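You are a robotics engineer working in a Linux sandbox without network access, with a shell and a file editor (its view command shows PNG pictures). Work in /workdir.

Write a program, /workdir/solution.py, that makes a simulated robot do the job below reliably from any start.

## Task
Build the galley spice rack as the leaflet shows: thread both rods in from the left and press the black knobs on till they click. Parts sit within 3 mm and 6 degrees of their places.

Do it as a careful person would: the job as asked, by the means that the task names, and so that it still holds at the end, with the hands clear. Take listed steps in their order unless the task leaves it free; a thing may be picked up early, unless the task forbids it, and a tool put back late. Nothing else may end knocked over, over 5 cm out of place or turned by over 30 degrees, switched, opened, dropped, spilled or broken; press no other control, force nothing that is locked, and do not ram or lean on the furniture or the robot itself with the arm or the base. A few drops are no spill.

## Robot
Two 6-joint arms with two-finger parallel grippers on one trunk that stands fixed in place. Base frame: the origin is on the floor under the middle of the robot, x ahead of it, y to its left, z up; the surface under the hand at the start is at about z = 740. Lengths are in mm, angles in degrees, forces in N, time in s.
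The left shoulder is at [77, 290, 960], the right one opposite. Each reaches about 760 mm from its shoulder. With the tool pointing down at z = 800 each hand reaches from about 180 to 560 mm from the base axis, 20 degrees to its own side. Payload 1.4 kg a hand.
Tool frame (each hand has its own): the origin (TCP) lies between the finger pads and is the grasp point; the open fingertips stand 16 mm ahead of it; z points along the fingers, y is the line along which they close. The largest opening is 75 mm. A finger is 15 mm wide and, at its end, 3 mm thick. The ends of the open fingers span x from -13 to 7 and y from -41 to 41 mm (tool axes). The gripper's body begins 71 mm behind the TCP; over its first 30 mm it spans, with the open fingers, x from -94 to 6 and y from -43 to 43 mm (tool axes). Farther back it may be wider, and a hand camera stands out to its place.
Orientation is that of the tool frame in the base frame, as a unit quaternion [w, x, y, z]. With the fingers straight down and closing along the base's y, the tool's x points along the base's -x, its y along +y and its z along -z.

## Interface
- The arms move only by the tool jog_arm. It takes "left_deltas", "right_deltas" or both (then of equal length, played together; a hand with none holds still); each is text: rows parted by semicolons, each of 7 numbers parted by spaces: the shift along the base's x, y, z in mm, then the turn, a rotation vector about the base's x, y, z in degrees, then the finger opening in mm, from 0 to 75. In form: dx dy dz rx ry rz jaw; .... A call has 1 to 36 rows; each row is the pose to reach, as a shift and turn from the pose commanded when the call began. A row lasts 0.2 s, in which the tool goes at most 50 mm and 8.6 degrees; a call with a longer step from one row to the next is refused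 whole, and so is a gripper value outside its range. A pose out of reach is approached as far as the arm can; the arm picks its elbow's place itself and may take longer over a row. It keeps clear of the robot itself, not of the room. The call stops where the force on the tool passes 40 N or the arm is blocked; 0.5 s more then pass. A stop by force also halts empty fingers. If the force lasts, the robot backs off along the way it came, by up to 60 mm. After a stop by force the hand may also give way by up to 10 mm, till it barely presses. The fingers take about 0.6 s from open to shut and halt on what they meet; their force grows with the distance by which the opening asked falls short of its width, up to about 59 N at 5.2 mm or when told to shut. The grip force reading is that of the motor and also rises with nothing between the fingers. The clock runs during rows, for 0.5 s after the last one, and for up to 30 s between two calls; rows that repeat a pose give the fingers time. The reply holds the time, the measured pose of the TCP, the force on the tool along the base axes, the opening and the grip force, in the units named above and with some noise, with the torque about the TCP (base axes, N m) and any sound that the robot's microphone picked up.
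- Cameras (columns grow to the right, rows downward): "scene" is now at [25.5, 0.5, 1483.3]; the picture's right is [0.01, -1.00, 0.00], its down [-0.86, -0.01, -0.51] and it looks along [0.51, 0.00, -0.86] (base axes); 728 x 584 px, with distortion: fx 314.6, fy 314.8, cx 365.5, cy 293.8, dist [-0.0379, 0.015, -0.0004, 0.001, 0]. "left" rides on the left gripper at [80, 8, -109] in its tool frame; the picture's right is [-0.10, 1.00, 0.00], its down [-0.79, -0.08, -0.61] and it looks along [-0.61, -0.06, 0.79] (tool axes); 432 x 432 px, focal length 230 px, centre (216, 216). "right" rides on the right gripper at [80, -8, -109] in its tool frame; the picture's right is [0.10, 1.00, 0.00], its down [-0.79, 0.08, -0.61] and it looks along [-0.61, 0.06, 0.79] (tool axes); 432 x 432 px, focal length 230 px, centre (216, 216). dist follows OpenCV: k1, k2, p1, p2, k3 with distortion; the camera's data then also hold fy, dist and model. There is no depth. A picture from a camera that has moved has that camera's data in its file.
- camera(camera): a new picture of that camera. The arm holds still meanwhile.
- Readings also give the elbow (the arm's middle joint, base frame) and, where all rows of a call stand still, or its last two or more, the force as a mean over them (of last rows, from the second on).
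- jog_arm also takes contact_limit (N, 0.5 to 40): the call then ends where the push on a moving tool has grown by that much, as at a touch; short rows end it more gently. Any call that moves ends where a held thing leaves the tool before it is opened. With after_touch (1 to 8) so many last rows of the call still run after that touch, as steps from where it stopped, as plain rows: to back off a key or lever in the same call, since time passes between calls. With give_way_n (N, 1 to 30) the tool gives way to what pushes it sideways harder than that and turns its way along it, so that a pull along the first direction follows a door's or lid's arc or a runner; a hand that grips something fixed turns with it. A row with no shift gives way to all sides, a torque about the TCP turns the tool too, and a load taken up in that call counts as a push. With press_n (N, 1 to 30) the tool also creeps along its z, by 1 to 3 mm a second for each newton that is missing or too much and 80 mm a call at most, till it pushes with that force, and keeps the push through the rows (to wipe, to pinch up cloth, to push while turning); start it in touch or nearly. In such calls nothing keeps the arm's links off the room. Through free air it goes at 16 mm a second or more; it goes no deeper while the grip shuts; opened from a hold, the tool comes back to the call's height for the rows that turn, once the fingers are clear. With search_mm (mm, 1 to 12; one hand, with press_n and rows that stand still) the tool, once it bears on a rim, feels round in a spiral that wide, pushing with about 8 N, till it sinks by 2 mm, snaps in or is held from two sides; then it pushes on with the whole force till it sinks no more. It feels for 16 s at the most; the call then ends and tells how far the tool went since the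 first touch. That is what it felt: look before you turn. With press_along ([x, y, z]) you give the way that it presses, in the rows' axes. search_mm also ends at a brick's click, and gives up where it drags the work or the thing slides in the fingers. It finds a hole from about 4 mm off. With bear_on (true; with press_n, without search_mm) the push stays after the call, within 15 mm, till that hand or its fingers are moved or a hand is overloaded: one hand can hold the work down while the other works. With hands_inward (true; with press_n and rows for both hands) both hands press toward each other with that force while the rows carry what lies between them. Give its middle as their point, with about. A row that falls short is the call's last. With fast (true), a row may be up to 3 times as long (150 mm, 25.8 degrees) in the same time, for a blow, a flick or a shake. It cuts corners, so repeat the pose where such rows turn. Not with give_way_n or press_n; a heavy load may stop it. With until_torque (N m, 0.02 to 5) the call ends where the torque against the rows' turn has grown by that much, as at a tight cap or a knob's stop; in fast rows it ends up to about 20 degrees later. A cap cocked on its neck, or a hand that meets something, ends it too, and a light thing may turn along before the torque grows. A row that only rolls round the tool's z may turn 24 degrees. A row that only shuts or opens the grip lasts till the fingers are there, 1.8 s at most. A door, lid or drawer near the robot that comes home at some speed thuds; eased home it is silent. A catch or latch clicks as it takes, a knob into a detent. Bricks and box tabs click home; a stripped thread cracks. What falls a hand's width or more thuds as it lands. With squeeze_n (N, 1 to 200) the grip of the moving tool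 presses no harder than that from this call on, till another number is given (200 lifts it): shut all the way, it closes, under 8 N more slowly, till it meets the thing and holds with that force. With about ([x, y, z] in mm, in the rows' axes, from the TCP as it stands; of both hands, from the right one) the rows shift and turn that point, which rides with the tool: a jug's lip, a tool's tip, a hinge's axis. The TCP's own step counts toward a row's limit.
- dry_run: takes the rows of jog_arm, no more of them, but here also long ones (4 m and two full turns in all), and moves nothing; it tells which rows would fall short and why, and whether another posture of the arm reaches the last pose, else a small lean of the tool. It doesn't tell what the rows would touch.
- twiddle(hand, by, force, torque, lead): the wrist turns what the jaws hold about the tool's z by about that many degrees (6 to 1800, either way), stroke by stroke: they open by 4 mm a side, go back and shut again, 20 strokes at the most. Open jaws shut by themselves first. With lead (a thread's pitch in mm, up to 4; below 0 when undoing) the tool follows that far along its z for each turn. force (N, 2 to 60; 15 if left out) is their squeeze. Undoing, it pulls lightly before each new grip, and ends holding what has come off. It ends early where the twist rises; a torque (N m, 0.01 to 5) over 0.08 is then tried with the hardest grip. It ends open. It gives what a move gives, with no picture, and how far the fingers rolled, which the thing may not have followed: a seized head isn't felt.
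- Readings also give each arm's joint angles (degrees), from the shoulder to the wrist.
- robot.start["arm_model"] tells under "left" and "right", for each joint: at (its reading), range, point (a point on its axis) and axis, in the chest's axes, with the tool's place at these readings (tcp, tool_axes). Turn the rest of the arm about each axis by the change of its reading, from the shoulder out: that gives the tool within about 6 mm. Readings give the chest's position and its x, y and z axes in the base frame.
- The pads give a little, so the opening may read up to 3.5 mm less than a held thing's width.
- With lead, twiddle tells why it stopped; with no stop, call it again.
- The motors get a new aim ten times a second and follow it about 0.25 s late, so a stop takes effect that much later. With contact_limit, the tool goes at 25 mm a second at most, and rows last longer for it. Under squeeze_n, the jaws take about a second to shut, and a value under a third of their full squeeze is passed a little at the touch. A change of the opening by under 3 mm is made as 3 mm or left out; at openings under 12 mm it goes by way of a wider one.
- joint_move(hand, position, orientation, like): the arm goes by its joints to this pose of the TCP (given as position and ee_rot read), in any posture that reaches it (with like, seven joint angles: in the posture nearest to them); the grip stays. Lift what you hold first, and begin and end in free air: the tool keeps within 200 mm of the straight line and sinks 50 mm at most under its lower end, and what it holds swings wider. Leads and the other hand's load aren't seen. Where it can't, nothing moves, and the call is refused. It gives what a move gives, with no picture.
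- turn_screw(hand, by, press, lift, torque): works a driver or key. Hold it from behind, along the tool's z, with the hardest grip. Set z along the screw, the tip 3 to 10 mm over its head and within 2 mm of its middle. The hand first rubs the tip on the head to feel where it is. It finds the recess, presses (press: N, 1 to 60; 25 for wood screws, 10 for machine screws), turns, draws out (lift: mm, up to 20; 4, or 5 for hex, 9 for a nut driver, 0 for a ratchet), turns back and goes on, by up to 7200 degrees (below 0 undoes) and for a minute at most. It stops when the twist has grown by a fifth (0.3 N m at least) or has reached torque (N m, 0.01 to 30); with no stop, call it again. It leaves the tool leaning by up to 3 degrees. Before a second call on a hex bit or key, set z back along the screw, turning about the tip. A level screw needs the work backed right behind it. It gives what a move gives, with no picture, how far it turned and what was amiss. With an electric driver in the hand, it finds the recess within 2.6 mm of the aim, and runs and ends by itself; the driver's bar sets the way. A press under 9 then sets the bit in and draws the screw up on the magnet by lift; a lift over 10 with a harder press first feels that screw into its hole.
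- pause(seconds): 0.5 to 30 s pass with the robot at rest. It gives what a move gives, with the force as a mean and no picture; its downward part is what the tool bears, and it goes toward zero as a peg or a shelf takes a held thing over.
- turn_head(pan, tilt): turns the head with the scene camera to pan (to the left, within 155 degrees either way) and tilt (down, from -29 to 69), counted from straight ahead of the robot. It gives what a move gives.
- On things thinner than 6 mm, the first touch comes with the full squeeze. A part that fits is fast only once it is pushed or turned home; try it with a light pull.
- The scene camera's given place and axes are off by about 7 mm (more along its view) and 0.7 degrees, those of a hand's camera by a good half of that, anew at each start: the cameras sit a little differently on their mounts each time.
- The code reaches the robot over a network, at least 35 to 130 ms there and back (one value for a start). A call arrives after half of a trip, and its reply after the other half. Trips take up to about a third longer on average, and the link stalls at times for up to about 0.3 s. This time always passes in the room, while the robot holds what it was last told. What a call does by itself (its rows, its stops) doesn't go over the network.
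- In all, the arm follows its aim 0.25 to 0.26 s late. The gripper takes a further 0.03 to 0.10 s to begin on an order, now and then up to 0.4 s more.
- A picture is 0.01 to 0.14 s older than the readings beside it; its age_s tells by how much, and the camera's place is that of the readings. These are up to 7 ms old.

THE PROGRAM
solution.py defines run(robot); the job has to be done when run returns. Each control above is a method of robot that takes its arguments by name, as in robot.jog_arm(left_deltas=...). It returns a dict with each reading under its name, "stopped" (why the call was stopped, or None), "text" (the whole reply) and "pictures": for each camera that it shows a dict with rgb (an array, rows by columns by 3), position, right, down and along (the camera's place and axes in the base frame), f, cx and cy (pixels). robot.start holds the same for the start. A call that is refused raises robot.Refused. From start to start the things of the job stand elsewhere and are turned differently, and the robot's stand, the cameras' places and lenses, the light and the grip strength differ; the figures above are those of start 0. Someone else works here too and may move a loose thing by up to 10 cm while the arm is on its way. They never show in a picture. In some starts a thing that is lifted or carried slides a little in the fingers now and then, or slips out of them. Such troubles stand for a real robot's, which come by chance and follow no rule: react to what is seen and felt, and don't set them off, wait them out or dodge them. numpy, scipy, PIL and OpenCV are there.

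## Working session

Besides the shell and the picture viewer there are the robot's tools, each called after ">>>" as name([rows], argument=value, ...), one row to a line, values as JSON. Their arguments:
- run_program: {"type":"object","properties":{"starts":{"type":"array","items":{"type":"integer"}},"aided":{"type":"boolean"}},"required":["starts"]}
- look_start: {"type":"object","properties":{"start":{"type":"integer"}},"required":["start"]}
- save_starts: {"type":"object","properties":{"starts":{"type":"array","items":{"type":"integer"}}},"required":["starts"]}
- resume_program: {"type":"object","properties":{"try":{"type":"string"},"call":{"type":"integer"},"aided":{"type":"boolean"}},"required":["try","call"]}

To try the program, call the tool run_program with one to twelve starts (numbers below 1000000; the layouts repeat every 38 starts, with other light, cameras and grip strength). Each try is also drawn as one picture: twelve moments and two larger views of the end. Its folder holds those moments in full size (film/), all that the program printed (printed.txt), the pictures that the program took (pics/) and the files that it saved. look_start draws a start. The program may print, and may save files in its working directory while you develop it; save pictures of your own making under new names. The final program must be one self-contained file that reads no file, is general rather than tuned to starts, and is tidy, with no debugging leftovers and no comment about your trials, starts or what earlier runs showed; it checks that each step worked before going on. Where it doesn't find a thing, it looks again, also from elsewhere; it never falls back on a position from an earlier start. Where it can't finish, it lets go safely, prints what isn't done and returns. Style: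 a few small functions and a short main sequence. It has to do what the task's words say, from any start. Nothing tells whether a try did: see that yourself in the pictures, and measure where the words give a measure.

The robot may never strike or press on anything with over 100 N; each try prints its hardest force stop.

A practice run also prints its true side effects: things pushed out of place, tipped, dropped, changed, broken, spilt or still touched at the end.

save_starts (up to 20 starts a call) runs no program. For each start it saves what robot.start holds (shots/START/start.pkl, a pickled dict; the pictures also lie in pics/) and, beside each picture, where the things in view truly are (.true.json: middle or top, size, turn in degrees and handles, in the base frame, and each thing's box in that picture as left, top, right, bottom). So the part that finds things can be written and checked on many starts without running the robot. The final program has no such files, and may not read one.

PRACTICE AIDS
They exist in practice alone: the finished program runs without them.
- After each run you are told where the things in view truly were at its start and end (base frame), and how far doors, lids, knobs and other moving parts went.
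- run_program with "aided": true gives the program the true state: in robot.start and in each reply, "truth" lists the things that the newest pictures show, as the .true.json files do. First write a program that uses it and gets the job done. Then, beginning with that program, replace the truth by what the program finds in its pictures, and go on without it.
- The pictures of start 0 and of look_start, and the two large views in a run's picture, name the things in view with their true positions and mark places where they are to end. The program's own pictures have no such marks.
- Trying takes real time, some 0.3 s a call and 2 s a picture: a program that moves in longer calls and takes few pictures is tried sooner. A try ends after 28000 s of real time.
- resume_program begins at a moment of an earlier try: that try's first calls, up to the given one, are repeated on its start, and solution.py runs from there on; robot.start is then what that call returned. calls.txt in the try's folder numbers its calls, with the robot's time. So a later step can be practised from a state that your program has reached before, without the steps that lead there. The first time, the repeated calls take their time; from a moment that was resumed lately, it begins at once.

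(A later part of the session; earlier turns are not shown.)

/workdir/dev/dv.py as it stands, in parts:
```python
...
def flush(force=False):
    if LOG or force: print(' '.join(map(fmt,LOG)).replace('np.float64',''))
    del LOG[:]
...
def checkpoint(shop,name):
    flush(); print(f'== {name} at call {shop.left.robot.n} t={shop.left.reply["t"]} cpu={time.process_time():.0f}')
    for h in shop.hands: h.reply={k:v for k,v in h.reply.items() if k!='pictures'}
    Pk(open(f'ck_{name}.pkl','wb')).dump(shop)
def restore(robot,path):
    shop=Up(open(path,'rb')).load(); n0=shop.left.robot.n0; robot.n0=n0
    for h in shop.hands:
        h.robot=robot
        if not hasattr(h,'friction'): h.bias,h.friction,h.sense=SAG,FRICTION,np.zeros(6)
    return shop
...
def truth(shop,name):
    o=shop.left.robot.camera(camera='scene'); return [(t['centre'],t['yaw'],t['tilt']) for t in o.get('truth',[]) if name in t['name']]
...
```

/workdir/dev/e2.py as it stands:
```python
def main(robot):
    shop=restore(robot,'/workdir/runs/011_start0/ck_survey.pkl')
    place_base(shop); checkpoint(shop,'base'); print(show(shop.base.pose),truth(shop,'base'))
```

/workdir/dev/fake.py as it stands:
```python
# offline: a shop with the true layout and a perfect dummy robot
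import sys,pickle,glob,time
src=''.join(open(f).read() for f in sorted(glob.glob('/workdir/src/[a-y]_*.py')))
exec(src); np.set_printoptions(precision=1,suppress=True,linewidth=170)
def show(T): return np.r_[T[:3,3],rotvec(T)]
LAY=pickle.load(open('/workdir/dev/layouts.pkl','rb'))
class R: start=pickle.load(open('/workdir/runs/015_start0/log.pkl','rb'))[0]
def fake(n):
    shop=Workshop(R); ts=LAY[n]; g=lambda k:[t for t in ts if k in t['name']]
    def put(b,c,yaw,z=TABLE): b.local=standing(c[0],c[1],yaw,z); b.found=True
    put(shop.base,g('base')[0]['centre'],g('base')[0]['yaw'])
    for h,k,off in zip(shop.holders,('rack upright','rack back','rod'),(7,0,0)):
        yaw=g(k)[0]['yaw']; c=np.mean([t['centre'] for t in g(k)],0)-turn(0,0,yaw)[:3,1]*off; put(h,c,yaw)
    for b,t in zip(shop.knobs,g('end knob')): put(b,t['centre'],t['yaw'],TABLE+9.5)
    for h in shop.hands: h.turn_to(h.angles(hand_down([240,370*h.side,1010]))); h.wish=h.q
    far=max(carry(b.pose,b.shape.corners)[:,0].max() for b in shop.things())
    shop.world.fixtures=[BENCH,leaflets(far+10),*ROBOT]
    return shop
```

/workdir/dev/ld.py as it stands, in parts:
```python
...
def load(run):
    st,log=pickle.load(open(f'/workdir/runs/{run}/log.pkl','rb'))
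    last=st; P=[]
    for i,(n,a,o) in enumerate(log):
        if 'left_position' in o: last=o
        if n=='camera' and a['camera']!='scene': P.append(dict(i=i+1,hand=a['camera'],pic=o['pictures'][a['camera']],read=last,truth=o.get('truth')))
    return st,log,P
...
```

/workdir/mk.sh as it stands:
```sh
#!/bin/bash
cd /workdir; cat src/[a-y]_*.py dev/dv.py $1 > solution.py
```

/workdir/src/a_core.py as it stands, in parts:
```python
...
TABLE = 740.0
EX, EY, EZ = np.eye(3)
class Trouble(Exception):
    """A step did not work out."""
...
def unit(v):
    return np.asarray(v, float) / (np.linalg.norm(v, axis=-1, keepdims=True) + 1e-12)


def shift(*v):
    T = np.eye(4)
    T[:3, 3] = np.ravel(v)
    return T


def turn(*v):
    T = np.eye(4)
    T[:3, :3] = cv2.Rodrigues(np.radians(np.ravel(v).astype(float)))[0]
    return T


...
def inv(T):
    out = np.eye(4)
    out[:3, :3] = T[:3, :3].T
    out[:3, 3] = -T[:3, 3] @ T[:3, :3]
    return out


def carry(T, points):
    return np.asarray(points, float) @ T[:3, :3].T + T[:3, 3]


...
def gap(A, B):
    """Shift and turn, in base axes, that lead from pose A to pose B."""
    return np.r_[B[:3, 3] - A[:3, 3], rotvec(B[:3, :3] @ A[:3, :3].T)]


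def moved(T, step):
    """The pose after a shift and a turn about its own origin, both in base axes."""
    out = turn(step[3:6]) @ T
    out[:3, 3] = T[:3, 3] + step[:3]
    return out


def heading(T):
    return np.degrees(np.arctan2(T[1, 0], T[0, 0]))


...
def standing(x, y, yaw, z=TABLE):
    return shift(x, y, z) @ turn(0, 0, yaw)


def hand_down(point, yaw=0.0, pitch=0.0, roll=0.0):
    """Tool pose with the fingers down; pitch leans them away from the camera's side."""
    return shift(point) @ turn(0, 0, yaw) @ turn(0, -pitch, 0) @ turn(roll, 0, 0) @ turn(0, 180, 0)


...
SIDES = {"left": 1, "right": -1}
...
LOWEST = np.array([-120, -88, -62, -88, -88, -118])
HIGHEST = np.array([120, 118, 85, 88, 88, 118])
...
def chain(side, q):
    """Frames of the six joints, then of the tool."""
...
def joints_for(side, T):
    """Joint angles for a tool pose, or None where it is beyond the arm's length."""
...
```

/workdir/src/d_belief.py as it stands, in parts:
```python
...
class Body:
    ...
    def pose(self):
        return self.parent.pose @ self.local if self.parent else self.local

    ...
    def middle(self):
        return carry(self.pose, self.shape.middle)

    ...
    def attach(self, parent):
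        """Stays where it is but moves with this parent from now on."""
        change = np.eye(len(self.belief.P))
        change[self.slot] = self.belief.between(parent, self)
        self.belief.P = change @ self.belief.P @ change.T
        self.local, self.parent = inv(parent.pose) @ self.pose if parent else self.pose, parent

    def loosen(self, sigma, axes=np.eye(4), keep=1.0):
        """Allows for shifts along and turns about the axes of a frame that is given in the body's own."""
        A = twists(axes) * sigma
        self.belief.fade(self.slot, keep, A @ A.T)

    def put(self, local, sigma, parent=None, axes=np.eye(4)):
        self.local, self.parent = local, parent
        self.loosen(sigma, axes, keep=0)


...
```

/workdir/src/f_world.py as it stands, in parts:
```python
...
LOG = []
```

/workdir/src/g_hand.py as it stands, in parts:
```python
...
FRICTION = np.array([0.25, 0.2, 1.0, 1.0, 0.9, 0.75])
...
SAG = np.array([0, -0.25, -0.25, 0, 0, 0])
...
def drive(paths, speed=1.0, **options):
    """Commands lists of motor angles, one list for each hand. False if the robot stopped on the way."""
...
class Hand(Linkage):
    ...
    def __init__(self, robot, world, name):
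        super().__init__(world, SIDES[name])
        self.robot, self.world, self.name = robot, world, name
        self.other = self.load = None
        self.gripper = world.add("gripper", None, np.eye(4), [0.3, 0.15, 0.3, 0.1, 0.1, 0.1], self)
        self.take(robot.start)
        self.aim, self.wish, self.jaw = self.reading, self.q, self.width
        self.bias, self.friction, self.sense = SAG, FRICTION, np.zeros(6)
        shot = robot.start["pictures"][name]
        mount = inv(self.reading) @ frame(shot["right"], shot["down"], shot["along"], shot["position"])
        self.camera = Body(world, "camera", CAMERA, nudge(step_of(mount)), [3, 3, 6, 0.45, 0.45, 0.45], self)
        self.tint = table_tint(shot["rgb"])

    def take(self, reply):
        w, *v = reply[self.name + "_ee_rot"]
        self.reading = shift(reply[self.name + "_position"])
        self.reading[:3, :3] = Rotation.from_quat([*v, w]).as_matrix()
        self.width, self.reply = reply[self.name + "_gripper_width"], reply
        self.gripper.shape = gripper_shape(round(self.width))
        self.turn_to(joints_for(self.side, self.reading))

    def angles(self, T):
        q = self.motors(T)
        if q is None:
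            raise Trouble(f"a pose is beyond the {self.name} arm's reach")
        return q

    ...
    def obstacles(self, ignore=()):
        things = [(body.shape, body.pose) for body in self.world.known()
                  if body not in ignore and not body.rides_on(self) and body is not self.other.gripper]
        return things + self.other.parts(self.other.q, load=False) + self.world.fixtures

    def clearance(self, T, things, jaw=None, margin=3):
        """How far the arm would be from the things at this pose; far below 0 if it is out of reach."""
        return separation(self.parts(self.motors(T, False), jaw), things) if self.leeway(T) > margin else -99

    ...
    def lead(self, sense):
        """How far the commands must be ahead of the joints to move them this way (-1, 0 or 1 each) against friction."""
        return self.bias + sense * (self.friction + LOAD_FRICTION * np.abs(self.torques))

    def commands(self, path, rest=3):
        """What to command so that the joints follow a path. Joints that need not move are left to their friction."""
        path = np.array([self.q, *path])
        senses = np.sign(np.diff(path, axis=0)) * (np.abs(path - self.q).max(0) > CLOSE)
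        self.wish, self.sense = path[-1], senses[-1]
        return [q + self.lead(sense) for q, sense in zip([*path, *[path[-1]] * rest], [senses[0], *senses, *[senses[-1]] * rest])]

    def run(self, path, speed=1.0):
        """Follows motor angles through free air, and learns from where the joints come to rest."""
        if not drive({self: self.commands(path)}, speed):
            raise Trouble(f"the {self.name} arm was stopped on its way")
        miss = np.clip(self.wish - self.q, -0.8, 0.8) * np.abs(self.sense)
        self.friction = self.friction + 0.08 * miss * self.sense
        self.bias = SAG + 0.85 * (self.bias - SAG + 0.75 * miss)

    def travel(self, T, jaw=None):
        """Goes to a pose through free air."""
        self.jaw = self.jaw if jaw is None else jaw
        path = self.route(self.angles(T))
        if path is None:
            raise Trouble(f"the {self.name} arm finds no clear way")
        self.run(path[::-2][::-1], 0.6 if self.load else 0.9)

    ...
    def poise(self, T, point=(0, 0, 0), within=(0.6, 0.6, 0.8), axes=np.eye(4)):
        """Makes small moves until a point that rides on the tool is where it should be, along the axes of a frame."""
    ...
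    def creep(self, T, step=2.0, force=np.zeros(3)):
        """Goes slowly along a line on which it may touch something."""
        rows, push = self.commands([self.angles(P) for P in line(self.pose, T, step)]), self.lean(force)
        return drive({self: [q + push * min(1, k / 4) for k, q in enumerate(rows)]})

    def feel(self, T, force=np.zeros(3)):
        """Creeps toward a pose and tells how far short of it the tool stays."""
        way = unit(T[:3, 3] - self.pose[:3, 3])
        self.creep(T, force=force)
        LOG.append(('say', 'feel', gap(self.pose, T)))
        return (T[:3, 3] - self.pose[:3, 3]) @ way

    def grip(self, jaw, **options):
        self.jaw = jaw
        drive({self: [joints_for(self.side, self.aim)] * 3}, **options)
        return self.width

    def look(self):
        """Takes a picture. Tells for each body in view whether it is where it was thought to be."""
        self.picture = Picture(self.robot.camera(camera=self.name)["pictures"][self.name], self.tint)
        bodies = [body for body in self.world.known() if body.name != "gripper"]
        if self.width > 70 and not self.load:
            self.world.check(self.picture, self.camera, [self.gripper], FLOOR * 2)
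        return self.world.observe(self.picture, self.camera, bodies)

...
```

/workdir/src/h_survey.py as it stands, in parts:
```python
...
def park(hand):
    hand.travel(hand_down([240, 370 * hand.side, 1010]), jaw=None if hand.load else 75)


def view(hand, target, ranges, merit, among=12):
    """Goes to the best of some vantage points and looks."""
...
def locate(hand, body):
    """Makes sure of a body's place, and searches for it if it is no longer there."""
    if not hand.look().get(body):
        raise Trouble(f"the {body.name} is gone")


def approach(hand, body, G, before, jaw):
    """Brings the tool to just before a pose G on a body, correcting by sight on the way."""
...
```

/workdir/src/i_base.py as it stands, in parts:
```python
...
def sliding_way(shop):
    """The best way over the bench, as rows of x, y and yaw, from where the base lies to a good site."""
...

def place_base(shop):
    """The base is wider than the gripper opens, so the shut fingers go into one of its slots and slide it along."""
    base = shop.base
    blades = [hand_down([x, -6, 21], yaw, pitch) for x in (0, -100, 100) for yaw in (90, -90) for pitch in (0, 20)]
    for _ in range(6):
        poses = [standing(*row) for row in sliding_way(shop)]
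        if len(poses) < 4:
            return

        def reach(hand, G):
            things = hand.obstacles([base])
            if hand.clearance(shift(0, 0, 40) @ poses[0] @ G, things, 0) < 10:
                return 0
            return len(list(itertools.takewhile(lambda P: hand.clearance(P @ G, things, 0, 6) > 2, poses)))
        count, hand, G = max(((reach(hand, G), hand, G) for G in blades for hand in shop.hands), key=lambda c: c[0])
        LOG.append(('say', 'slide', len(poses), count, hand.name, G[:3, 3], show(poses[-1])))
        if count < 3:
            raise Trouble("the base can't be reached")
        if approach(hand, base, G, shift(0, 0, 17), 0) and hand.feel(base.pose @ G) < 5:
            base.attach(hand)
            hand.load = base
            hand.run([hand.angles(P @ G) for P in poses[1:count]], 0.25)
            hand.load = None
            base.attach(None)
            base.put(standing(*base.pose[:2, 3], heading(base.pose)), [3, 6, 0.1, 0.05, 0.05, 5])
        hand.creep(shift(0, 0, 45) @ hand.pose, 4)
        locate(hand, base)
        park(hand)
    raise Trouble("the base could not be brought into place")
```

View /workdir/runs/021_start0/film.png

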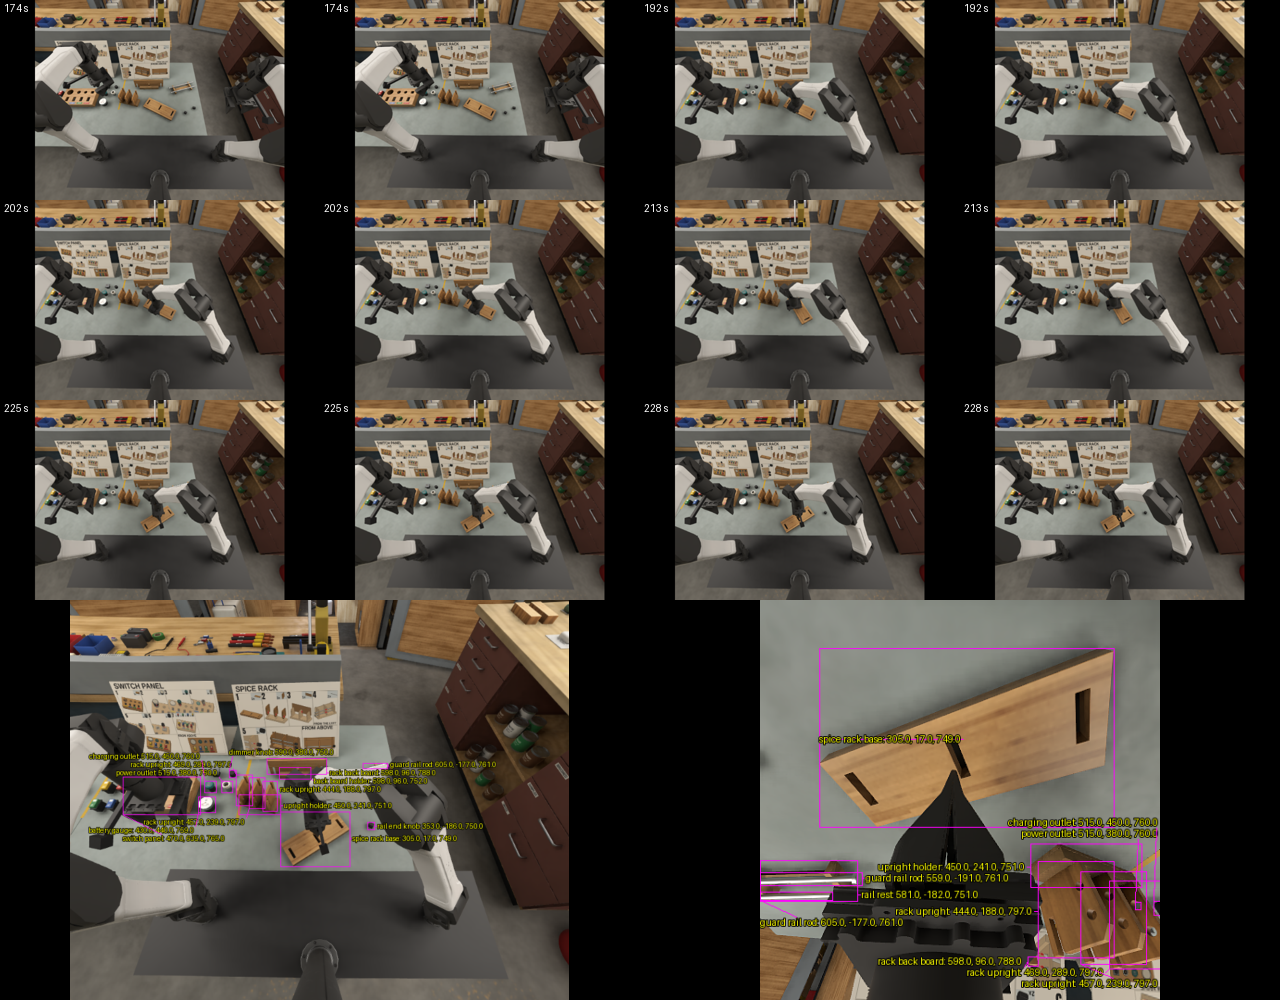

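```bash
cd /workdir; cat > /tmp/a.py <<'E'
exec(open('/workdir/dev/fake.py').read()); exec(open('/workdir/dev/dv.py').read())
class RR: pass
shop=restore(RR(),'/workdir/runs/011_start0/ck_survey.pkl'); h=shop.right
st,log=pickle.load(open('runs/021_start0/log.pkl','rb')); aim=h.aim
for i,(c,k,r) in enumerate(log):
    if c=='jog_arm':
        h.take(r); aim=moved(aim,np.array(k['right_deltas'].split(';')[-1].split(),float))
        if i>9: print(show(h.pose@turn(0,180,0)),joints_for(-1,aim)-h.q)
E
python3 /tmp/a.py
```

```text
[394.18  -2.46 761.12   0.12  -0.05 151.34] [-0.18  1.28  0.53 -0.93  0.72  0.07]
[392.18  -4.69 766.42  -0.45  -0.41 104.08] [-0.62  1.93 -1.22  0.54  0.35  1.43]
[364.46   6.84 770.81  -0.61  -3.48  53.61] [ 0.85 -1.08  1.89 -0.11  1.67  2.63]
[302.19  11.43 771.28   1.45  -3.63   6.99] [ 0.92 -0.63  1.61  0.28  1.47  1.07]
[297.11   6.18 811.3    0.33  -2.64   7.01] [ 0.32 -1.66 -1.35  0.81  0.06  0.15]
```

```bash
cd /workdir; python3 - <<'E'
s=open('src/i_base.py').read()
a=s.index('def place_base')
s=s[:a]+'''def place_base(shop):
    """The base is wider than the gripper opens, so it is pinched between an end slot and that end, and slid along."""
    base = shop.base
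    pinches = [hand_down([x, -6, 21], yaw, pitch) for pitch in (0, 20) for x in (-111.2, 111.2) for yaw in (90, -90)]
    for _ in range(7):
        poses = [standing(*row, TABLE + 4) for row in sliding_way(shop)]
        if len(poses) < 4:
            return

        def reach(hand, G):
            things = hand.obstacles([base])
            if min(hand.clearance(shift(0, 0, z) @ base.pose @ G, things, 20, 6) for z in (0, 40)) < 1:
                return 0
            return len(list(itertools.takewhile(lambda P: hand.clearance(P @ G, things, 14, 6) > 4, poses)))
        count, hand, G = max(((reach(hand, G), hand, G) for G in pinches for hand in shop.hands), key=lambda c: c[0])
        LOG.append(('say', 'slide', len(poses), count, hand.name, G[:3, 3], show(poses[-1])))
        if count < 3:
            raise Trouble("the base can't be reached")
        if approach(hand, base, G, shift(0, 0, 17), 19.5) and hand.feel(base.pose @ G) < 5 and 9 < hand.grip(0) < 16:
            base.attach(hand)
            hand.load = base
            hand.run([hand.angles(P @ G) for P in poses[:count]], 0.4)
            hand.creep(shift(0, 0, -4) @ hand.goal)
            hand.load = None
            base.attach(None)
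            base.put(standing(*base.pose[:2, 3], heading(base.pose)), [3, 4, 0.1, 0.05, 0.05, 3])
        hand.grip(19)
        hand.creep(shift(0, 0, 45) @ hand.pose, 4)
        locate(hand, base)
        park(hand)
    raise Trouble("the base could not be brought into place")
'''
open('src/i_base.py','w').write(s)
E
./mk.sh dev/e2.py
```

```text
(no output)
```

>>> resume_program(try="011_start0", call=55, aided=true)

```text
start 0: the program ran to its end; ended at 304 s after 47 calls; force stops 0; side effects: none; picture: runs/022_start0/film.png
truly, at the start (base frame, mm): spice rack base middle [385.0, 5.0, 749.0], turned 62.0 degrees; rack upright middle [469.0, 289.0, 797.0], turned -104.0 degrees; rack upright middle [457.0, 239.0, 797.0], turned -104.0 degrees; rack upright middle [444.0, 188.0, 797.0], turned -104.0 degrees; rack back board middle [598.0, 96.0, 788.0], turned -89.0 degrees; guard rail rod middle [559.0, -191.0, 761.0], turned -72.0 degrees; guard rail rod middle [605.0, -177.0, 761.0], turned -72.0 degrees; rail end knob middle [353.0, -186.0, 750.0], turned 58.0 degrees; rail end knob middle [393.0, -256.0, 750.0], turned 80.0 degrees; upright holder middle [450.0, 241.0, 751.0], turned -104.0 degrees; rail rest middle [581.0, -182.0, 751.0], turned -72.0 degrees; back board holder middle [598.0, 96.0, 752.0], turned -89.0 degrees; power outlet middle [515.0, 380.0, 760.0], turned -90.0 degrees; battery gauge middle [430.0, 440.0, 759.0], turned -90.0 degrees; charging outlet middle [515.0, 450.0, 760.0], turned -90.0 degrees; dimmer knob middle [590.0, 380.0, 750.0], turned -90.0 degrees
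truly, at the end (base frame, mm): spice rack base middle [277.0, 3.0, 749.0], turned -89.0 degrees; rack upright middle [469.0, 289.0, 797.0], turned -104.0 degrees; rack upright middle [457.0, 239.0, 797.0], turned -104.0 degrees; rack upright middle [444.0, 188.0, 797.0], turned -104.0 degrees; rack back board middle [598.0, 96.0, 788.0], turned -89.0 degrees; guard rail rod middle [559.0, -191.0, 761.0], turned -72.0 degrees; guard rail rod middle [605.0, -177.0, 761.0], turned -72.0 degrees; rail end knob middle [353.0, -186.0, 750.0], turned 58.0 degrees; rail end knob middle [393.0, -256.0, 750.0], turned 80.0 degrees; battery gauge middle [430.0, 440.0, 759.0], turned -90.0 degrees; upright holder middle [450.0, 241.0, 751.0], turned -104.0 degrees; power outlet middle [515.0, 380.0, 760.0], turned -90.0 degrees; charging outlet middle [515.0, 450.0, 760.0], turned -90.0 degrees; switch panel middle [470.0, 635.0, 765.0], turned -90.0 degrees; dimmer knob middle [590.0, 380.0, 750.0], turned -90.0 degrees; dimmer unit middle [590.0, 450.0, 762.0], turned -90.0 degrees
[slide 21 17 left [-111.2   -6.    21. ] [280.   0. 744.   0.   0. -90.]]
  look 57 l base:0.87/210/0.7 rod rest:0.44/33/0.3 rod:0.51/33/0.5 knob:0.70/30/0.5 knob:0.78/29/0.4 board hol:0.75/27/0.6 back boar:0.81/26/0.5 rod:0.69/27/0.1
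[poise 2 [ 0.8 -0.3 -1.1]]
  look 60 l base:0.84/200/0.8 knob:0.63/34/0.5 knob:0.73/33/0.5 board hol:0.70/28/0.2 back boar:0.79/28/0.4 rod:0.66/17/0.2 rod:0.51/11/0.1 rod rest:0.85/13/0.0
[poise 2 [ 0.4 -0.7  0.6]] [feel [ 0.24  0.08  0.68 -0.03  0.03  0.08]]
  look 70 l base:0.89/216/3.3
[slide 5 5 left [111.2  -6.   21. ] [280.   0. 744.   0.   0. -90.]]
  look 73 l base:0.78/241/3.1 knob:0.79/40/1.0 knob:0.80/39/0.2
[poise 8 [-4.2  6.3 -8.6]]
  look 83 l base:0.76/196/0.4 knob:0.73/41/0.8 knob:0.74/37/0.2
[poise 8 [-2.6  3.4 -3.6]] [feel [ 1.25 -0.13  3.95 -1.12 -0.49 -0.08]]
  look 99 l base:0.71/222/1.2 knob:0.80/67/0.2
== base at call 101 t=298.5 cpu=19
[277.8    0.97 740.01  -0.     0.   -89.2 ] [([277.0, 3.0, 749.0], -89.0, 0)]
```

```bash
cd /workdir; cat > dev/tr.py <<'E'
# trace: python3 dev/tr.py RUN hand from to  -> cmd-q per call
import sys,glob,pickle
exec(open('/workdir/src/a_core.py').read()); np.set_printoptions(precision=1,suppress=True,linewidth=190)
run=sorted(glob.glob(f'/workdir/runs/{sys.argv[1]}*'))[-1]; n=sys.argv[2]; a,b=map(int,sys.argv[3:5]); s=SIDES[n]
st,log=pickle.load(open(run+'/log.pkl','rb')); n0=int(open(run+'/n0').read())
for i,(c,k,r) in enumerate(log):
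    if a<=i+1+n0<=b and c!='camera':
        w,*v=r[n+'_ee_rot']; T=shift(r[n+'_position']); T[:3,:3]=Rotation.from_quat([*v,w]).as_matrix()
        d=k.get(n+'_deltas','').split(';')
        print(i+1+n0,r['t'],len(d),'q',joints_for(s,T),'p',T[:3,3],'F',r[n+'_wrist_force'],'w',r[n+'_gripper_width'],r[n+'_grip_force'],r['stopped'] or '',[l for l in r['text'].split('\n') if not l.startswith(('left','right','t:','chest','head'))])
E
python3 dev/tr.py 022 left 72 90
```

```text
72 241.4 30 q [-57.7  61.8 -40.4  70.7   2.1  86.6] p [364.8 -88.8 812.7] F [-6.1, 10.0, -0.4] w 19.2 0.1  []
74 243.9 9 q [-56.6  63.7 -38.2  67.    3.8  87.4] p [375.8 -80.1 788.9] F [-1.2, -0.5, 2.5] w 19.2 0.1  []
75 245.5 5 q [-56.4  63.4 -38.7  67.1   3.6  88.1] p [379.2 -82.4 793.6] F [7.2, -12.1, -1.0] w 19.2 0.1  []
76 247.3 6 q [-56.2  63.1 -38.1  66.4   3.1  88.8] p [379.3 -82.8 792.3] F [6.0, -12.0, -1.8] w 19.2 0.0  []
77 249.0 6 q [-56.3  62.9 -38.2  66.2   2.9  88.6] p [379.8 -84.9 794.3] F [6.9, -11.7, -1.4] w 19.2 0.2  []
78 250.8 6 q [-56.3  62.9 -37.9  65.8   2.9  89. ] p [379.9 -85.5 792.9] F [6.6, -10.2, -2.1] w 19.2 0.0  []
79 252.6 6 q [-56.2  62.2 -36.5  64.7   2.6  89.3] p [379.9 -85.3 792.7] F [7.4, -11.6, -2.0] w 19.2 0.0  []
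80 254.3 6 q [-56.3  62.1 -36.2  64.4   3.   89.2] p [380.  -85.2 792.5] F [7.3, -12.4, -2.7] w 19.2 0.1  []
81 256.1 6 q [-56.2  62.2 -36.3  64.4   2.7  89.3] p [380.1 -85.6 792.5] F [6.7, -11.4, -1.2] w 19.2 0.0  []
82 257.8 6 q [-56.4  62.1 -36.2  64.4   2.8  89.3] p [379.3 -86.1 792.9] F [7.6, -10.7, -1.0] w 19.2 0.1  []
84 259.8 6 q [-56.3  62.1 -37.   64.6   2.8  89.3] p [381.5 -88.3 796.2] F [6.3, -10.0, -1.3] w 19.2 0.2  []
85 261.5 6 q [-56.3  62.  -36.6  64.5   2.7  89.3] p [380.9 -87.  795. ] F [6.2, -10.2, -0.9] w 19.2 0.0  []
86 263.3 6 q [-56.4  62.  -36.   64.2   2.7  89.3] p [379.  -86.4 792.3] F [6.0, -10.0, -0.5] w 19.2 0.0  []
87 265.1 6 q [-56.3  61.9 -35.2  63.5   2.7  89.3] p [379.1 -84.5 789.8] F [4.9, -6.1, -1.9] w 19.2 0.0  []
88 266.8 6 q [-56.4  61.8 -35.   63.5   2.7  89.3] p [378.  -85.  790.1] F [6.1, -10.1, -1.5] w 19.2 0.0  []
89 268.6 6 q [-56.4  61.9 -35.7  63.8   2.7  89.3] p [379.2 -87.  792.3] F [0.9, -3.1, -1.9] w 19.2 0.1  []
90 270.3 6 q [-56.3  61.8 -34.6  63.3   2.7  89.3] p [378.  -83.2 787.9] F [4.7, -6.6, -1.9] w 19.2 0.1  []
```

```bash
cd /workdir; cat > /tmp/a.py <<'E'
exec(open('/workdir/dev/fake.py').read()); exec(open('/workdir/dev/dv.py').read())
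class RR: pass
shop=restore(RR(),'/workdir/runs/011_start0/ck_survey.pkl'); h=shop.left
st,log=pickle.load(open('runs/022_start0/log.pkl','rb')); aim=h.aim
for i,(c,k,r) in enumerate(log):
    if c=='jog_arm' and 'left_deltas' in k:
        rows=[moved(aim,np.array(x.split(),float)) for x in k['left_deltas'].split(';')]
        h.take(r); aim=rows[-1]; Q=np.array([joints_for(1,T) for T in rows])
        if i+56<76 or i+56>90: print(i+56,len(rows),h.q.round(),joints_for(1,aim)-h.q,gap(h.reading,aim)[:3].round(),'lee',np.minimum(Q-LOWEST,HIGHEST-Q).min().round(),h.torques[1].round(1))
E
python3 /tmp/a.py
```

```text
56 26 [-56.  48. -13.  37.  11. -30.] [ 0.21  1.16 -1.17 -0.47  0.95 -0.51] [ 7. -2. -3.] lee 5.0 11.9
58 8 [-56.  51. -11.  35.  12. -30.] [ 0.43  1.65  0.3  -0.44  0.71  0.12] [  2.   8. -14.] lee 50.0 11.9
59 5 [-56.  50. -12.  36.  11. -30.] [-0.   -1.94 -1.    0.53 -0.83  0.09] [ 3. -9. 20.] lee 49.0 12.0
61 5 [-56.  50. -12.  34.  12. -30.] [ 0.14 -0.2   0.58 -0.5   0.69  0.11] [ 2.  3. -1.] lee 50.0 12.0
62 5 [-56.  50. -12.  35.  11. -30.] [ 0.07 -0.26 -1.13  0.83 -0.76  0.08] [ 1. -4.  7.] lee 49.0 12.0
63 13 [-56.  52. -11.  32.  11. -30.] [-0.04  1.52  0.63 -0.69  0.85  0.02] [ -2.   7. -15.] lee 51.0 12.0
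64 3 [-56.  52. -11.  32.  12. -30.] [ 0.01  1.48  0.72 -0.8   0.75  0.03] [ -2.   7. -15.] lee 51.0 12.0
65 28 [-53.  33.  25.  18.  -8.  27.] [ 0.28 -1.88 -0.08 -0.33 -1.13  2.08] [ 5. -7. 12.] lee 50.0 8.9
66 28 [-42.  25.  38.  36. -16. 105.] [ 0.22  0.81 -0.87  0.7   0.05  1.58] [ 2. -1. -1.] lee 12.0 7.0
67 6 [-42.  25.  38.  35. -16. 105.] [-0.31 -1.71  0.48 -0.76 -1.88  1.3 ] [ -0. -10.   6.] lee 11.0 7.0
68 3 [-42.  25.  38.  35. -16. 105.] [-0.16 -1.76  0.52 -1.05 -1.94  1.53] [  1. -10.   6.] lee 11.0 7.0
69 16 [-42.  19.  34.  47. -15. 104.] [ 0.87 -2.92  1.14 -1.17 -0.88  2.07] [ 5. -3.  9.] lee 12.0 6.8
71 35 [18. -6. 13. 86.  1. 13.] [-1.55 -2.52  0.43 -0.85  2.58 -0.52] [-1.  2.  6.] lee 3.0 4.3
72 30 [-58.  62. -40.  71.   2.  87.] [ 0.69 -2.26  5.97 -6.54 -0.29  3.93] [ 8. -3. -7.] lee 3.0 12.9
74 9 [-57.  64. -38.  67.   4.  87.] [ 0.65 -1.63  6.3  -5.83 -0.02  3.84] [  4.   4. -14.] lee 19.0 12.9
75 5 [-56.  63. -39.  67.   4.  88.] [ 0.72 -5.29  7.3  -6.33 -1.94  3.54] [ 4. -5. 11.] lee 23.0 13.0
91 5 [-56.  62. -35.  64.   3.  89.] [ 0.45 -4.7   6.41 -5.24 -1.88  3.13] [ 1. -4. 10.] lee 26.0 12.9
92 5 [-56.  62. -34.  63.   3.  89.] [ 0.37 -4.51  6.06 -4.96 -0.96  3.1 ] [ 3. -3. 11.] lee 26.0 12.8
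93 15 [-56.  65. -35.  62.   3.  89.] [ 0.58 -1.05  7.33 -6.36 -1.86  3.08] [ -6.   7. -23.] lee 26.0 12.9
94 3 [-56.  65. -34.  62.   3.  89.] [ 0.6  -0.91  7.05 -6.07 -1.94  3.1 ] [ -6.   7. -23.] lee 26.0 12.9
95 19 [-68.  51.  -7.  48.   3. 107.] [ 0.4  -4.15  3.2  -2.75 -1.73  4.32] [ 0. -8. 18.] lee 6.0 11.4
96 7 [-68.  52. -11.  51.   3. 108.] [ 0.81 -0.64  2.03 -1.74 -0.91  4.24] [ 2.  2. -4.] lee 6.0 11.6
97 3 [-68.  52. -11.  51.   3. 108.] [ 0.78 -0.64  2.1  -1.91 -0.96  4.1 ] [ 2.  2. -4.] lee 6.0 11.6
98 16 [-68.  49. -17.  61.   3. 107.] [ 0.66 -4.59  3.39 -2.95 -1.15  2.35] [ 3. -4. 20.] lee 8.0 11.6
100 31 [13. -4. 14. 83.  3. 20.] [-1.45 -2.84  2.46 -0.71  0.56 -1.13] [-7. -6. -0.] lee 5.0 4.6
101 5 [19. -8. 17. 85.  3. 13.] [-1.67 -2.33  1.94 -0.39  1.09 -0.53] [-6. -4. -0.] lee 4.0 4.0
```

```bash
cd /workdir
python3 - <<'E'
s=open('src/g_hand.py').read()
s=s.replace('''        self.bias, self.friction, self.sense = SAG, FRICTION, np.zeros(6)
''','''        self.friction, self.sense = FRICTION, np.zeros(6)
''').replace('return self.bias + sense *','return SAG + sense *')
s=s.replace('''        miss = np.clip(self.wish - self.q, -0.8, 0.8) * np.abs(self.sense)
        self.friction = self.friction + 0.08 * miss * self.sense
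        self.bias = SAG + 0.85 * (self.bias - SAG + 0.75 * miss)
''','''        miss = self.wish - self.q
        self.friction = self.friction + 0.08 * np.clip(miss, -0.5, 0.5) * self.sense
        self.aim = moved(self.aim, 0.7 * gap(chain(self.side, self.wish)[-1], self.reading))
''')
s=s.replace('''        self.jaw = jaw
        drive({self: [joints_for(self.side, self.aim)] * 3}, **options)
        return self.width
''','''        """Opens or shuts the fingers. Letting go also drops whatever push the arm still had."""
        holding = self.jaw < self.width - 2 < jaw
        self.jaw = jaw
        drive({self: [joints_for(self.side, self.aim)] * 3}, **options)
        if holding:
            self.aim, self.wish = self.reading, self.q
        return self.width
''')
open('src/g_hand.py','w').write(s)
E
cat > dev/e5.py <<'E'
def st(h,tag,ref,body=None):
    flush(); b=body or h.load
    print(tag,h.robot.n,'part',show(inv(ref)@b.pose),'F',h.reply[h.name+'_wrist_force'],'w',h.width,h.reply[h.name+'_grip_force'])
def main(robot):
    shop=restore(robot,'/workdir/runs/022_start0/ck_base.pkl'); L,R=shop.hands; b=shop.base; h=L; W=shop.world
    h.aim=moved(h.aim,-np.r_[2,2,-4,0,0,0.]); park(h); h.poise(h.goal); park(R)
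    u=min(shop.uprights,key=lambda u:u.middle[1]); G=hand_down([0,-6,72],90,12)
    print(approach(h,u,G,shift(0,0,35),28)); h.feel(u.pose@G); h.grip(0); st(h,'gripped',h.pose@inv(G),u)
    u.attach(h); h.load=u; u.loosen([.7,1,1,1,.7,.7]); h.creep(shift(0,0,35)@h.pose); h.look(); st(h,'lifted',h.pose@inv(G))
    place=lambda: b.pose@shift(0,0,18)
    at=lambda z: shift(0,0,z)@place()@inv(u.local)
    h.travel(at(45)); h.look(); st(h,'above',place())
    view(R,carry(place(),[0,0,15]),(190,260),lambda T:-abs(unit((T@R.camera.local)[:3,3]-place()[:3,3])@[0,-1,0]-.75)); st(h,'seen',place()); R.look(); h.look()
    checkpoint(shop,'above')
E
./mk.sh dev/e5.py
```

```text
(no output)
```

>>> resume_program(try="022_start0", call=101, aided=true)

```text
start 0: the program ran to its end; ended at 360 s after 33 calls; force stops 0; side effects: sr upright3 is still touched; picture: runs/023_start0/film.png
truly, at the start (base frame, mm): spice rack base middle [385.0, 5.0, 749.0], turned 62.0 degrees; rack upright middle [469.0, 289.0, 797.0], turned -104.0 degrees; rack upright middle [457.0, 239.0, 797.0], turned -104.0 degrees; rack upright middle [444.0, 188.0, 797.0], turned -104.0 degrees; rack back board middle [598.0, 96.0, 788.0], turned -89.0 degrees; guard rail rod middle [559.0, -191.0, 761.0], turned -72.0 degrees; guard rail rod middle [605.0, -177.0, 761.0], turned -72.0 degrees; rail end knob middle [353.0, -186.0, 750.0], turned 58.0 degrees; rail end knob middle [393.0, -256.0, 750.0], turned 80.0 degrees; upright holder middle [450.0, 241.0, 751.0], turned -104.0 degrees; rail rest middle [581.0, -182.0, 751.0], turned -72.0 degrees; back board holder middle [598.0, 96.0, 752.0], turned -89.0 degrees; power outlet middle [515.0, 380.0, 760.0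], turned -90.0 degrees; battery gauge middle [430.0, 440.0, 759.0], turned -90.0 degrees; charging outlet middle [515.0, 450.0, 760.0], turned -90.0 degrees; dimmer knob middle [590.0, 380.0, 750.0], turned -90.0 degrees
truly, at the end (base frame, mm): spice rack base middle [277.0, 3.0, 749.0], turned -89.0 degrees; rack upright middle [469.0, 289.0, 797.0], turned -104.0 degrees; rack upright middle [456.0, 239.0, 797.0], turned -104.0 degrees; rack upright middle [274.0, 6.0, 834.0], turned -90.0 degrees; rack back board middle [598.0, 96.0, 788.0], turned -89.0 degrees; guard rail rod middle [559.0, -191.0, 761.0], turned -72.0 degrees; guard rail rod middle [605.0, -177.0, 761.0], turned -72.0 degrees; rail end knob middle [353.0, -186.0, 750.0], turned 58.0 degrees; rail end knob middle [393.0, -256.0, 750.0], turned 80.0 degrees; rail rest middle [581.0, -182.0, 751.0], turned -72.0 degrees; upright holder middle [450.0, 241.0, 751.0], turned -104.0 degrees; back board holder middle [598.0, 96.0, 752.0], turned -89.0 degrees
[poise 8 [-6.9 -1.4 -0.3]]
  look 114 l upright:0.85/155/1.5 upright:0.82/144/0.2 upright h:0.77/115/0.3 upright:0.82/79/0.2 board hol:0.84/65/0.2 rod rest:0.54/60/0.4 back boar:0.74/59/0.4 rod:0.41/37/0.0 rod:0.48/36/0.2 base:0.31/8/0.6
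[poise 8 [-0.4  0.9 -0.7]]
  look 123 l upright:0.80/178/0.7 upright:0.80/159/0.1 upright h:0.78/123/0.1 upright:0.85/79/0.1 rod rest:0.52/62/0.6 board hol:0.80/51/0.1 back boar:0.62/50/0.4 rod:0.43/37/0.0 rod:0.63/35/0.1 base:0.43/26/0.9
True
[poise 1 [-0.3 -0.1  1.1]] [feel [ 0.06  0.77  1.98  0.12 -0.28 -0.36]]
gripped 126 part [-1.24 -0.24  2.21  0.16  0.06 -0.37] F [0.7, 0.3, 3.7] w 8.1 59.4
  look 128 l upright:0.80/177/1.7 upright:0.84/158/0.3 upright h:0.79/123/0.1 upright:0.86/56/1.6 rod rest:0.45/62/0.7 back boar:0.72/43/0.8 board hol:0.77/40/0.4 rod:0.46/38/0.1 rod:0.58/36/0.1 base:0.46/34/1.0
lifted 128 part [-0.52 -0.64  1.93  0.12  0.3   0.15] F [-0.3, -0.8, -4.2] w 8.1 59.2
  look 130 l base:0.63/299/1.2 upright:0.74/80/0.8 upright h:0.84/71/0.2 rod rest:0.40/60/0.3 upright:0.81/56/0.2 rod:0.66/34/0.2 knob:0.68/26/0.5 board hol:0.81/24/0.0 rod:0.84/22/0.1 knob:0.55/21/0.1 back boar:0.89/20/0.1
above 130 part [-2.67 -2.95 41.93 -0.61  0.37 -0.78] F [0.0, 0.1, 1.1] w 8.1 59.1
  look 132 r gripper:0.92/62/0.0 base:0.79/193/2.2 upright:0.78/120/0.5 upright:0.73/50/0.4 knob:0.80/33/0.4 upright h:0.85/30/0.1 upright:0.69/21/0.1 back boar:0.85/10/0.1
seen 132 part [-3.11 -3.38 41.66 -0.76  0.47 -0.81] F [-0.1, 0.3, 1.0] w 8.1 59.2
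  look 133 r gripper:0.92/62/0.0 base:0.81/192/0.1 upright:0.77/121/0.1 upright:0.72/50/0.1 knob:0.81/33/0.1 upright h:0.85/30/0.1 upright:0.70/21/0.0 back boar:0.84/10/0.0
  look 134 l base:0.62/301/0.1 upright:0.73/84/0.0 upright h:0.84/71/0.1 upright:0.72/58/0.1 rod rest:0.44/56/0.2 rod:0.73/33/0.1 knob:0.70/26/0.2 board hol:0.84/23/0.0 back boar:0.90/21/0.0 knob:0.57/21/0.0 rod:0.78/18/0.1
== above at call 134 t=358.8 cpu=4
```

```bash
cd /workdir; python3 dev/tr.py 023 left 102 123 | cut -c1-150; python3 - <<'E'
import cv2,pickle
st,log=pickle.load(open('/workdir/runs/023_start0/log.pkl','rb'))
import numpy as np
a=cv2.imread('runs/023_start0/ov/133.jpg'); r=log[133-102][2]['pictures']['right']['rgb'][:,:,::-1]
b=cv2.imread('runs/023_start0/ov/134.jpg')
r=cv2.resize(r,None,fx=2,fy=2,interpolation=cv2.INTER_CUBIC)[:700]
cv2.imwrite('pics/m.png',np.vstack([np.hstack([cv2.resize(x[0:400,220:650],None,fx=1.6,fy=1.6,interpolation=cv2.INTER_CUBIC) for x in (a,r)]),cv2.copyMakeBorder(b[100:600],0,0,0,1376-864,0)]))
E
```

```text
102 300.1 5 q [18.3 -4.7 13.4 83.4  2.9 11.4] p [ 242.4  378.3 1007.7] F [-5.8, -0.2, -4.1] w 74.9 0.1  []
103 301.8 6 q [16.9 -6.7 15.5 86.1  3.  13.4] p [ 224.4  369.7 1008.9] F [4.3, 2.8, 2.6] w 74.9 0.0  []
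104 303.6 6 q [16.5 -5.1 12.5 83.5  3.2 11.6] p [ 247.   374.2 1012. ] F [-4.7, 0.7, -3.3] w 74.9 0.0  []
105 305.3 6 q [16.2 -7.2 16.  85.6  3.1 13.3] p [ 224.9  367.7 1008.2] F [4.1, 1.8, 2.8] w 74.9 0.1  []
106 307.1 6 q [16.5 -6.  13.7 82.8  3.2 12. ] p [ 244.9  373.9 1009.9] F [-4.4, -0.7, -3.6] w 74.9 0.1  []
107 308.9 6 q [16.3 -7.3 15.9 85.1  3.4 13.4] p [ 227.   369.7 1008.6] F [3.8, 1.1, 2.3] w 74.9 0.1  []
108 310.6 6 q [16.2 -5.7 12.9 83.7  3.3 11.5] p [ 244.6  372.8 1012.7] F [-6.2, -0.1, -3.9] w 74.9 0.0  []
109 312.4 6 q [16.3 -6.9 15.8 85.1  3.4 13.3] p [ 227.4  369.8 1007.8] F [3.5, 2.5, 2.5] w 74.9 0.0  []
110 314.1 6 q [16.3 -6.5 14.2 82.9  3.3 12. ] p [ 242.3  372.8 1009.9] F [-4.9, -1.8, -3.3] w 74.9 0.2  []
111 315.7 5 q [16.2 -6.5 15.7 85.   3.2 13.1] p [ 228.4  369.1 1006.7] F [2.3, 0.5, 1.3] w 74.9 0.1  []
112 317.3 1 q [16.2 -6.5 15.7 85.1  3.3 13.1] p [ 228.3  369.  1006.7] F [4.1, 1.3, 3.0] w 74.9 0.0  []
113 321.1 16 q [-17.   28.4  -5.   54.6   2.3  -6.7] p [444.8 184.3 906. ] F [-6.3, 3.1, -2.4] w 28.1 0.1  []
115 323.9 9 q [-16.8  31.2   0.8  48.9   4.3  -5.8] p [436.6 194.5 862.6] F [-0.9, -1.0, 2.9] w 28.1 0.1  []
116 325.7 6 q [-16.9  29.7  -0.3  49.    2.8  -6.4] p [443.1 187.1 877.1] F [-0.1, 0.3, -3.4] w 28.1 0.0  []
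117 327.4 6 q [-16.8  31.1   1.   48.8   3.4  -5.5] p [435.8 192.9 862.7] F [-0.9, -0.1, 1.8] w 28.1 0.1  []
118 329.0 5 q [-16.9  30.3   0.2  48.7   2.6  -6.7] p [440.5 187.1 871.4] F [0.6, -0.4, -3.5] w 28.1 0.0  []
119 330.6 5 q [-16.9  30.8   1.1  48.7   3.2  -6.3] p [435.5 190.7 864.1] F [0.1, -0.5, 3.0] w 28.1 0.2  []
120 332.1 5 q [-16.9  30.7  -0.7  50.1   2.6  -6.4] p [438.9 188.  872.2] F [-0.8, 0.3, -4.0] w 28.1 0.2  []
121 333.7 5 q [-16.9  30.6   0.7  48.1   3.6  -5.9] p [440.7 190.1 867.3] F [8.7, -2.6, 0.5] w 28.1 0.1  []
122 335.2 5 q [-16.9  31.1  -0.6  49.8   2.8  -6.4] p [439.5 188.4 869. ] F [-8.6, 2.5, -0.3] w 28.1 0.0  []
```

View /workdir/pics/m.png

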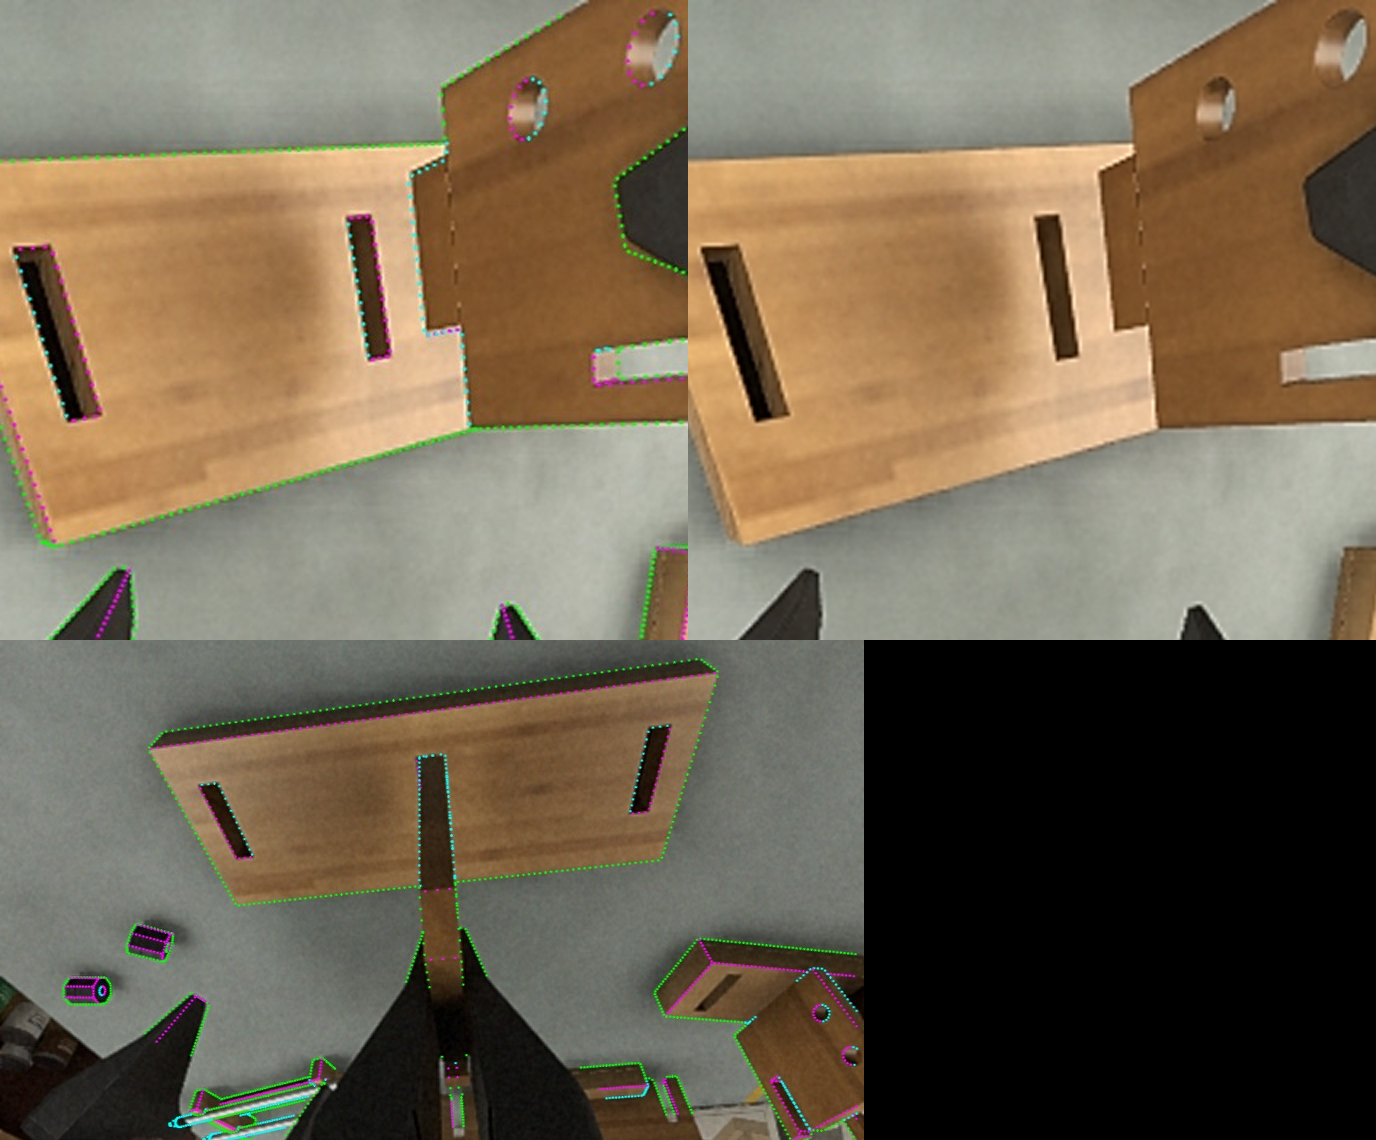

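```bash
cd /workdir; python3 - <<'E'
s=open('src/g_hand.py').read()
s=s.replace('''        self.friction, self.sense = FRICTION, np.zeros(6)
''','''        self.friction, self.sense, self.doubt = FRICTION, np.zeros(6), np.tile(np.eye(2) * 0.2 ** 2, (6, 1, 1))
''')
a=s.index('    def run(self'); b=s.index('    def travel(self')
s=s[:a]+'''    def learn(self, start, noise):
        """Where the joints came to rest tells of their friction and of the pose that the robot really commands."""
        went = np.where(self.sense != 0, self.sense, np.sign(self.q - start) * (np.abs(self.q - start) > 0.2))
        surprise = self.wish - self.q + self.lead(self.sense) - self.lead(went)
        H = np.c_[-np.abs(went), went]
        self.doubt = self.doubt + np.diag([0.16, 0.025]) ** 2
        PH = np.einsum("jab,jb->ja", self.doubt, H)
        gain = PH / ((PH * H).sum(1) + noise ** 2)[:, None]
        self.doubt = self.doubt - gain[:, :, None] * PH[:, None]
        offset, friction = gain.T * surprise
        self.friction = np.clip(self.friction + friction, FRICTION - 0.45, FRICTION + 0.35)
        self.aim = moved(self.aim, gap(self.reading, chain(self.side, self.q + offset)[-1]))

    def run(self, path, speed=1.0, noise=0.12):
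        """Follows motor angles through free air."""
        start = self.q
        if not drive({self: self.commands(path)}, speed):
            raise Trouble(f"the {self.name} arm was stopped on its way")
        self.learn(start, noise)

'''+s[b:]
s=s.replace("0.6 if self.load else 0.9)","0.6 if self.load else 0.9, 0.3)")
open('src/g_hand.py','w').write(s)
s=open('dev/dv.py').read()
s=s.replace("if not hasattr(h,'friction'): h.bias,h.friction,h.sense=SAG,FRICTION,np.zeros(6)","if not hasattr(h,'doubt'): h.friction,h.sense,h.doubt=FRICTION,np.zeros(6),np.tile(np.eye(2)*.3**2,(6,1,1))")
open('dev/dv.py','w').write(s)
E
cat > dev/e5.py <<'E'
def st(h,tag,ref,body=None):
    flush(); b=body or h.load
    print(tag,h.robot.n,'part',show(inv(ref)@b.pose),'F',h.reply[h.name+'_wrist_force'],'w',h.width)
def main(robot):
    shop=restore(robot,'/workdir/runs/023_start0/ck_above.pkl'); L,R=shop.hands; b=shop.base; h=L; W=shop.world; u=h.load
    place=lambda: b.pose@shift(0,0,18)
    at=lambda z: shift(0,0,z)@place()@inv(u.local)
    tip=carry(u.local,[0,-6,-16])
    h.poise(at(22),tip,(1,1,1)); R.look(); h.poise(at(19),tip,(.4,.4,1)); R.look(); st(h,'hover',place()); print(h.friction)
    h.feel(at(8)); st(h,'in',place()); R.look(); st(h,'seen',place())
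    for f in (0,5,10,15,20,30):
        h.creep(at(-1),force=-EZ*f); st(h,f'push {f}',place())
    R.look(); st(h,'seen',place()); print(truth(shop,'upright')[:3],truth(shop,'base'))
    h.creep(at(0)); h.creep(at(12)); st(h,'pull',place()); print(truth(shop,'upright')[:3],truth(shop,'base'))
E
./mk.sh dev/e5.py
```

```text
(no output)
```

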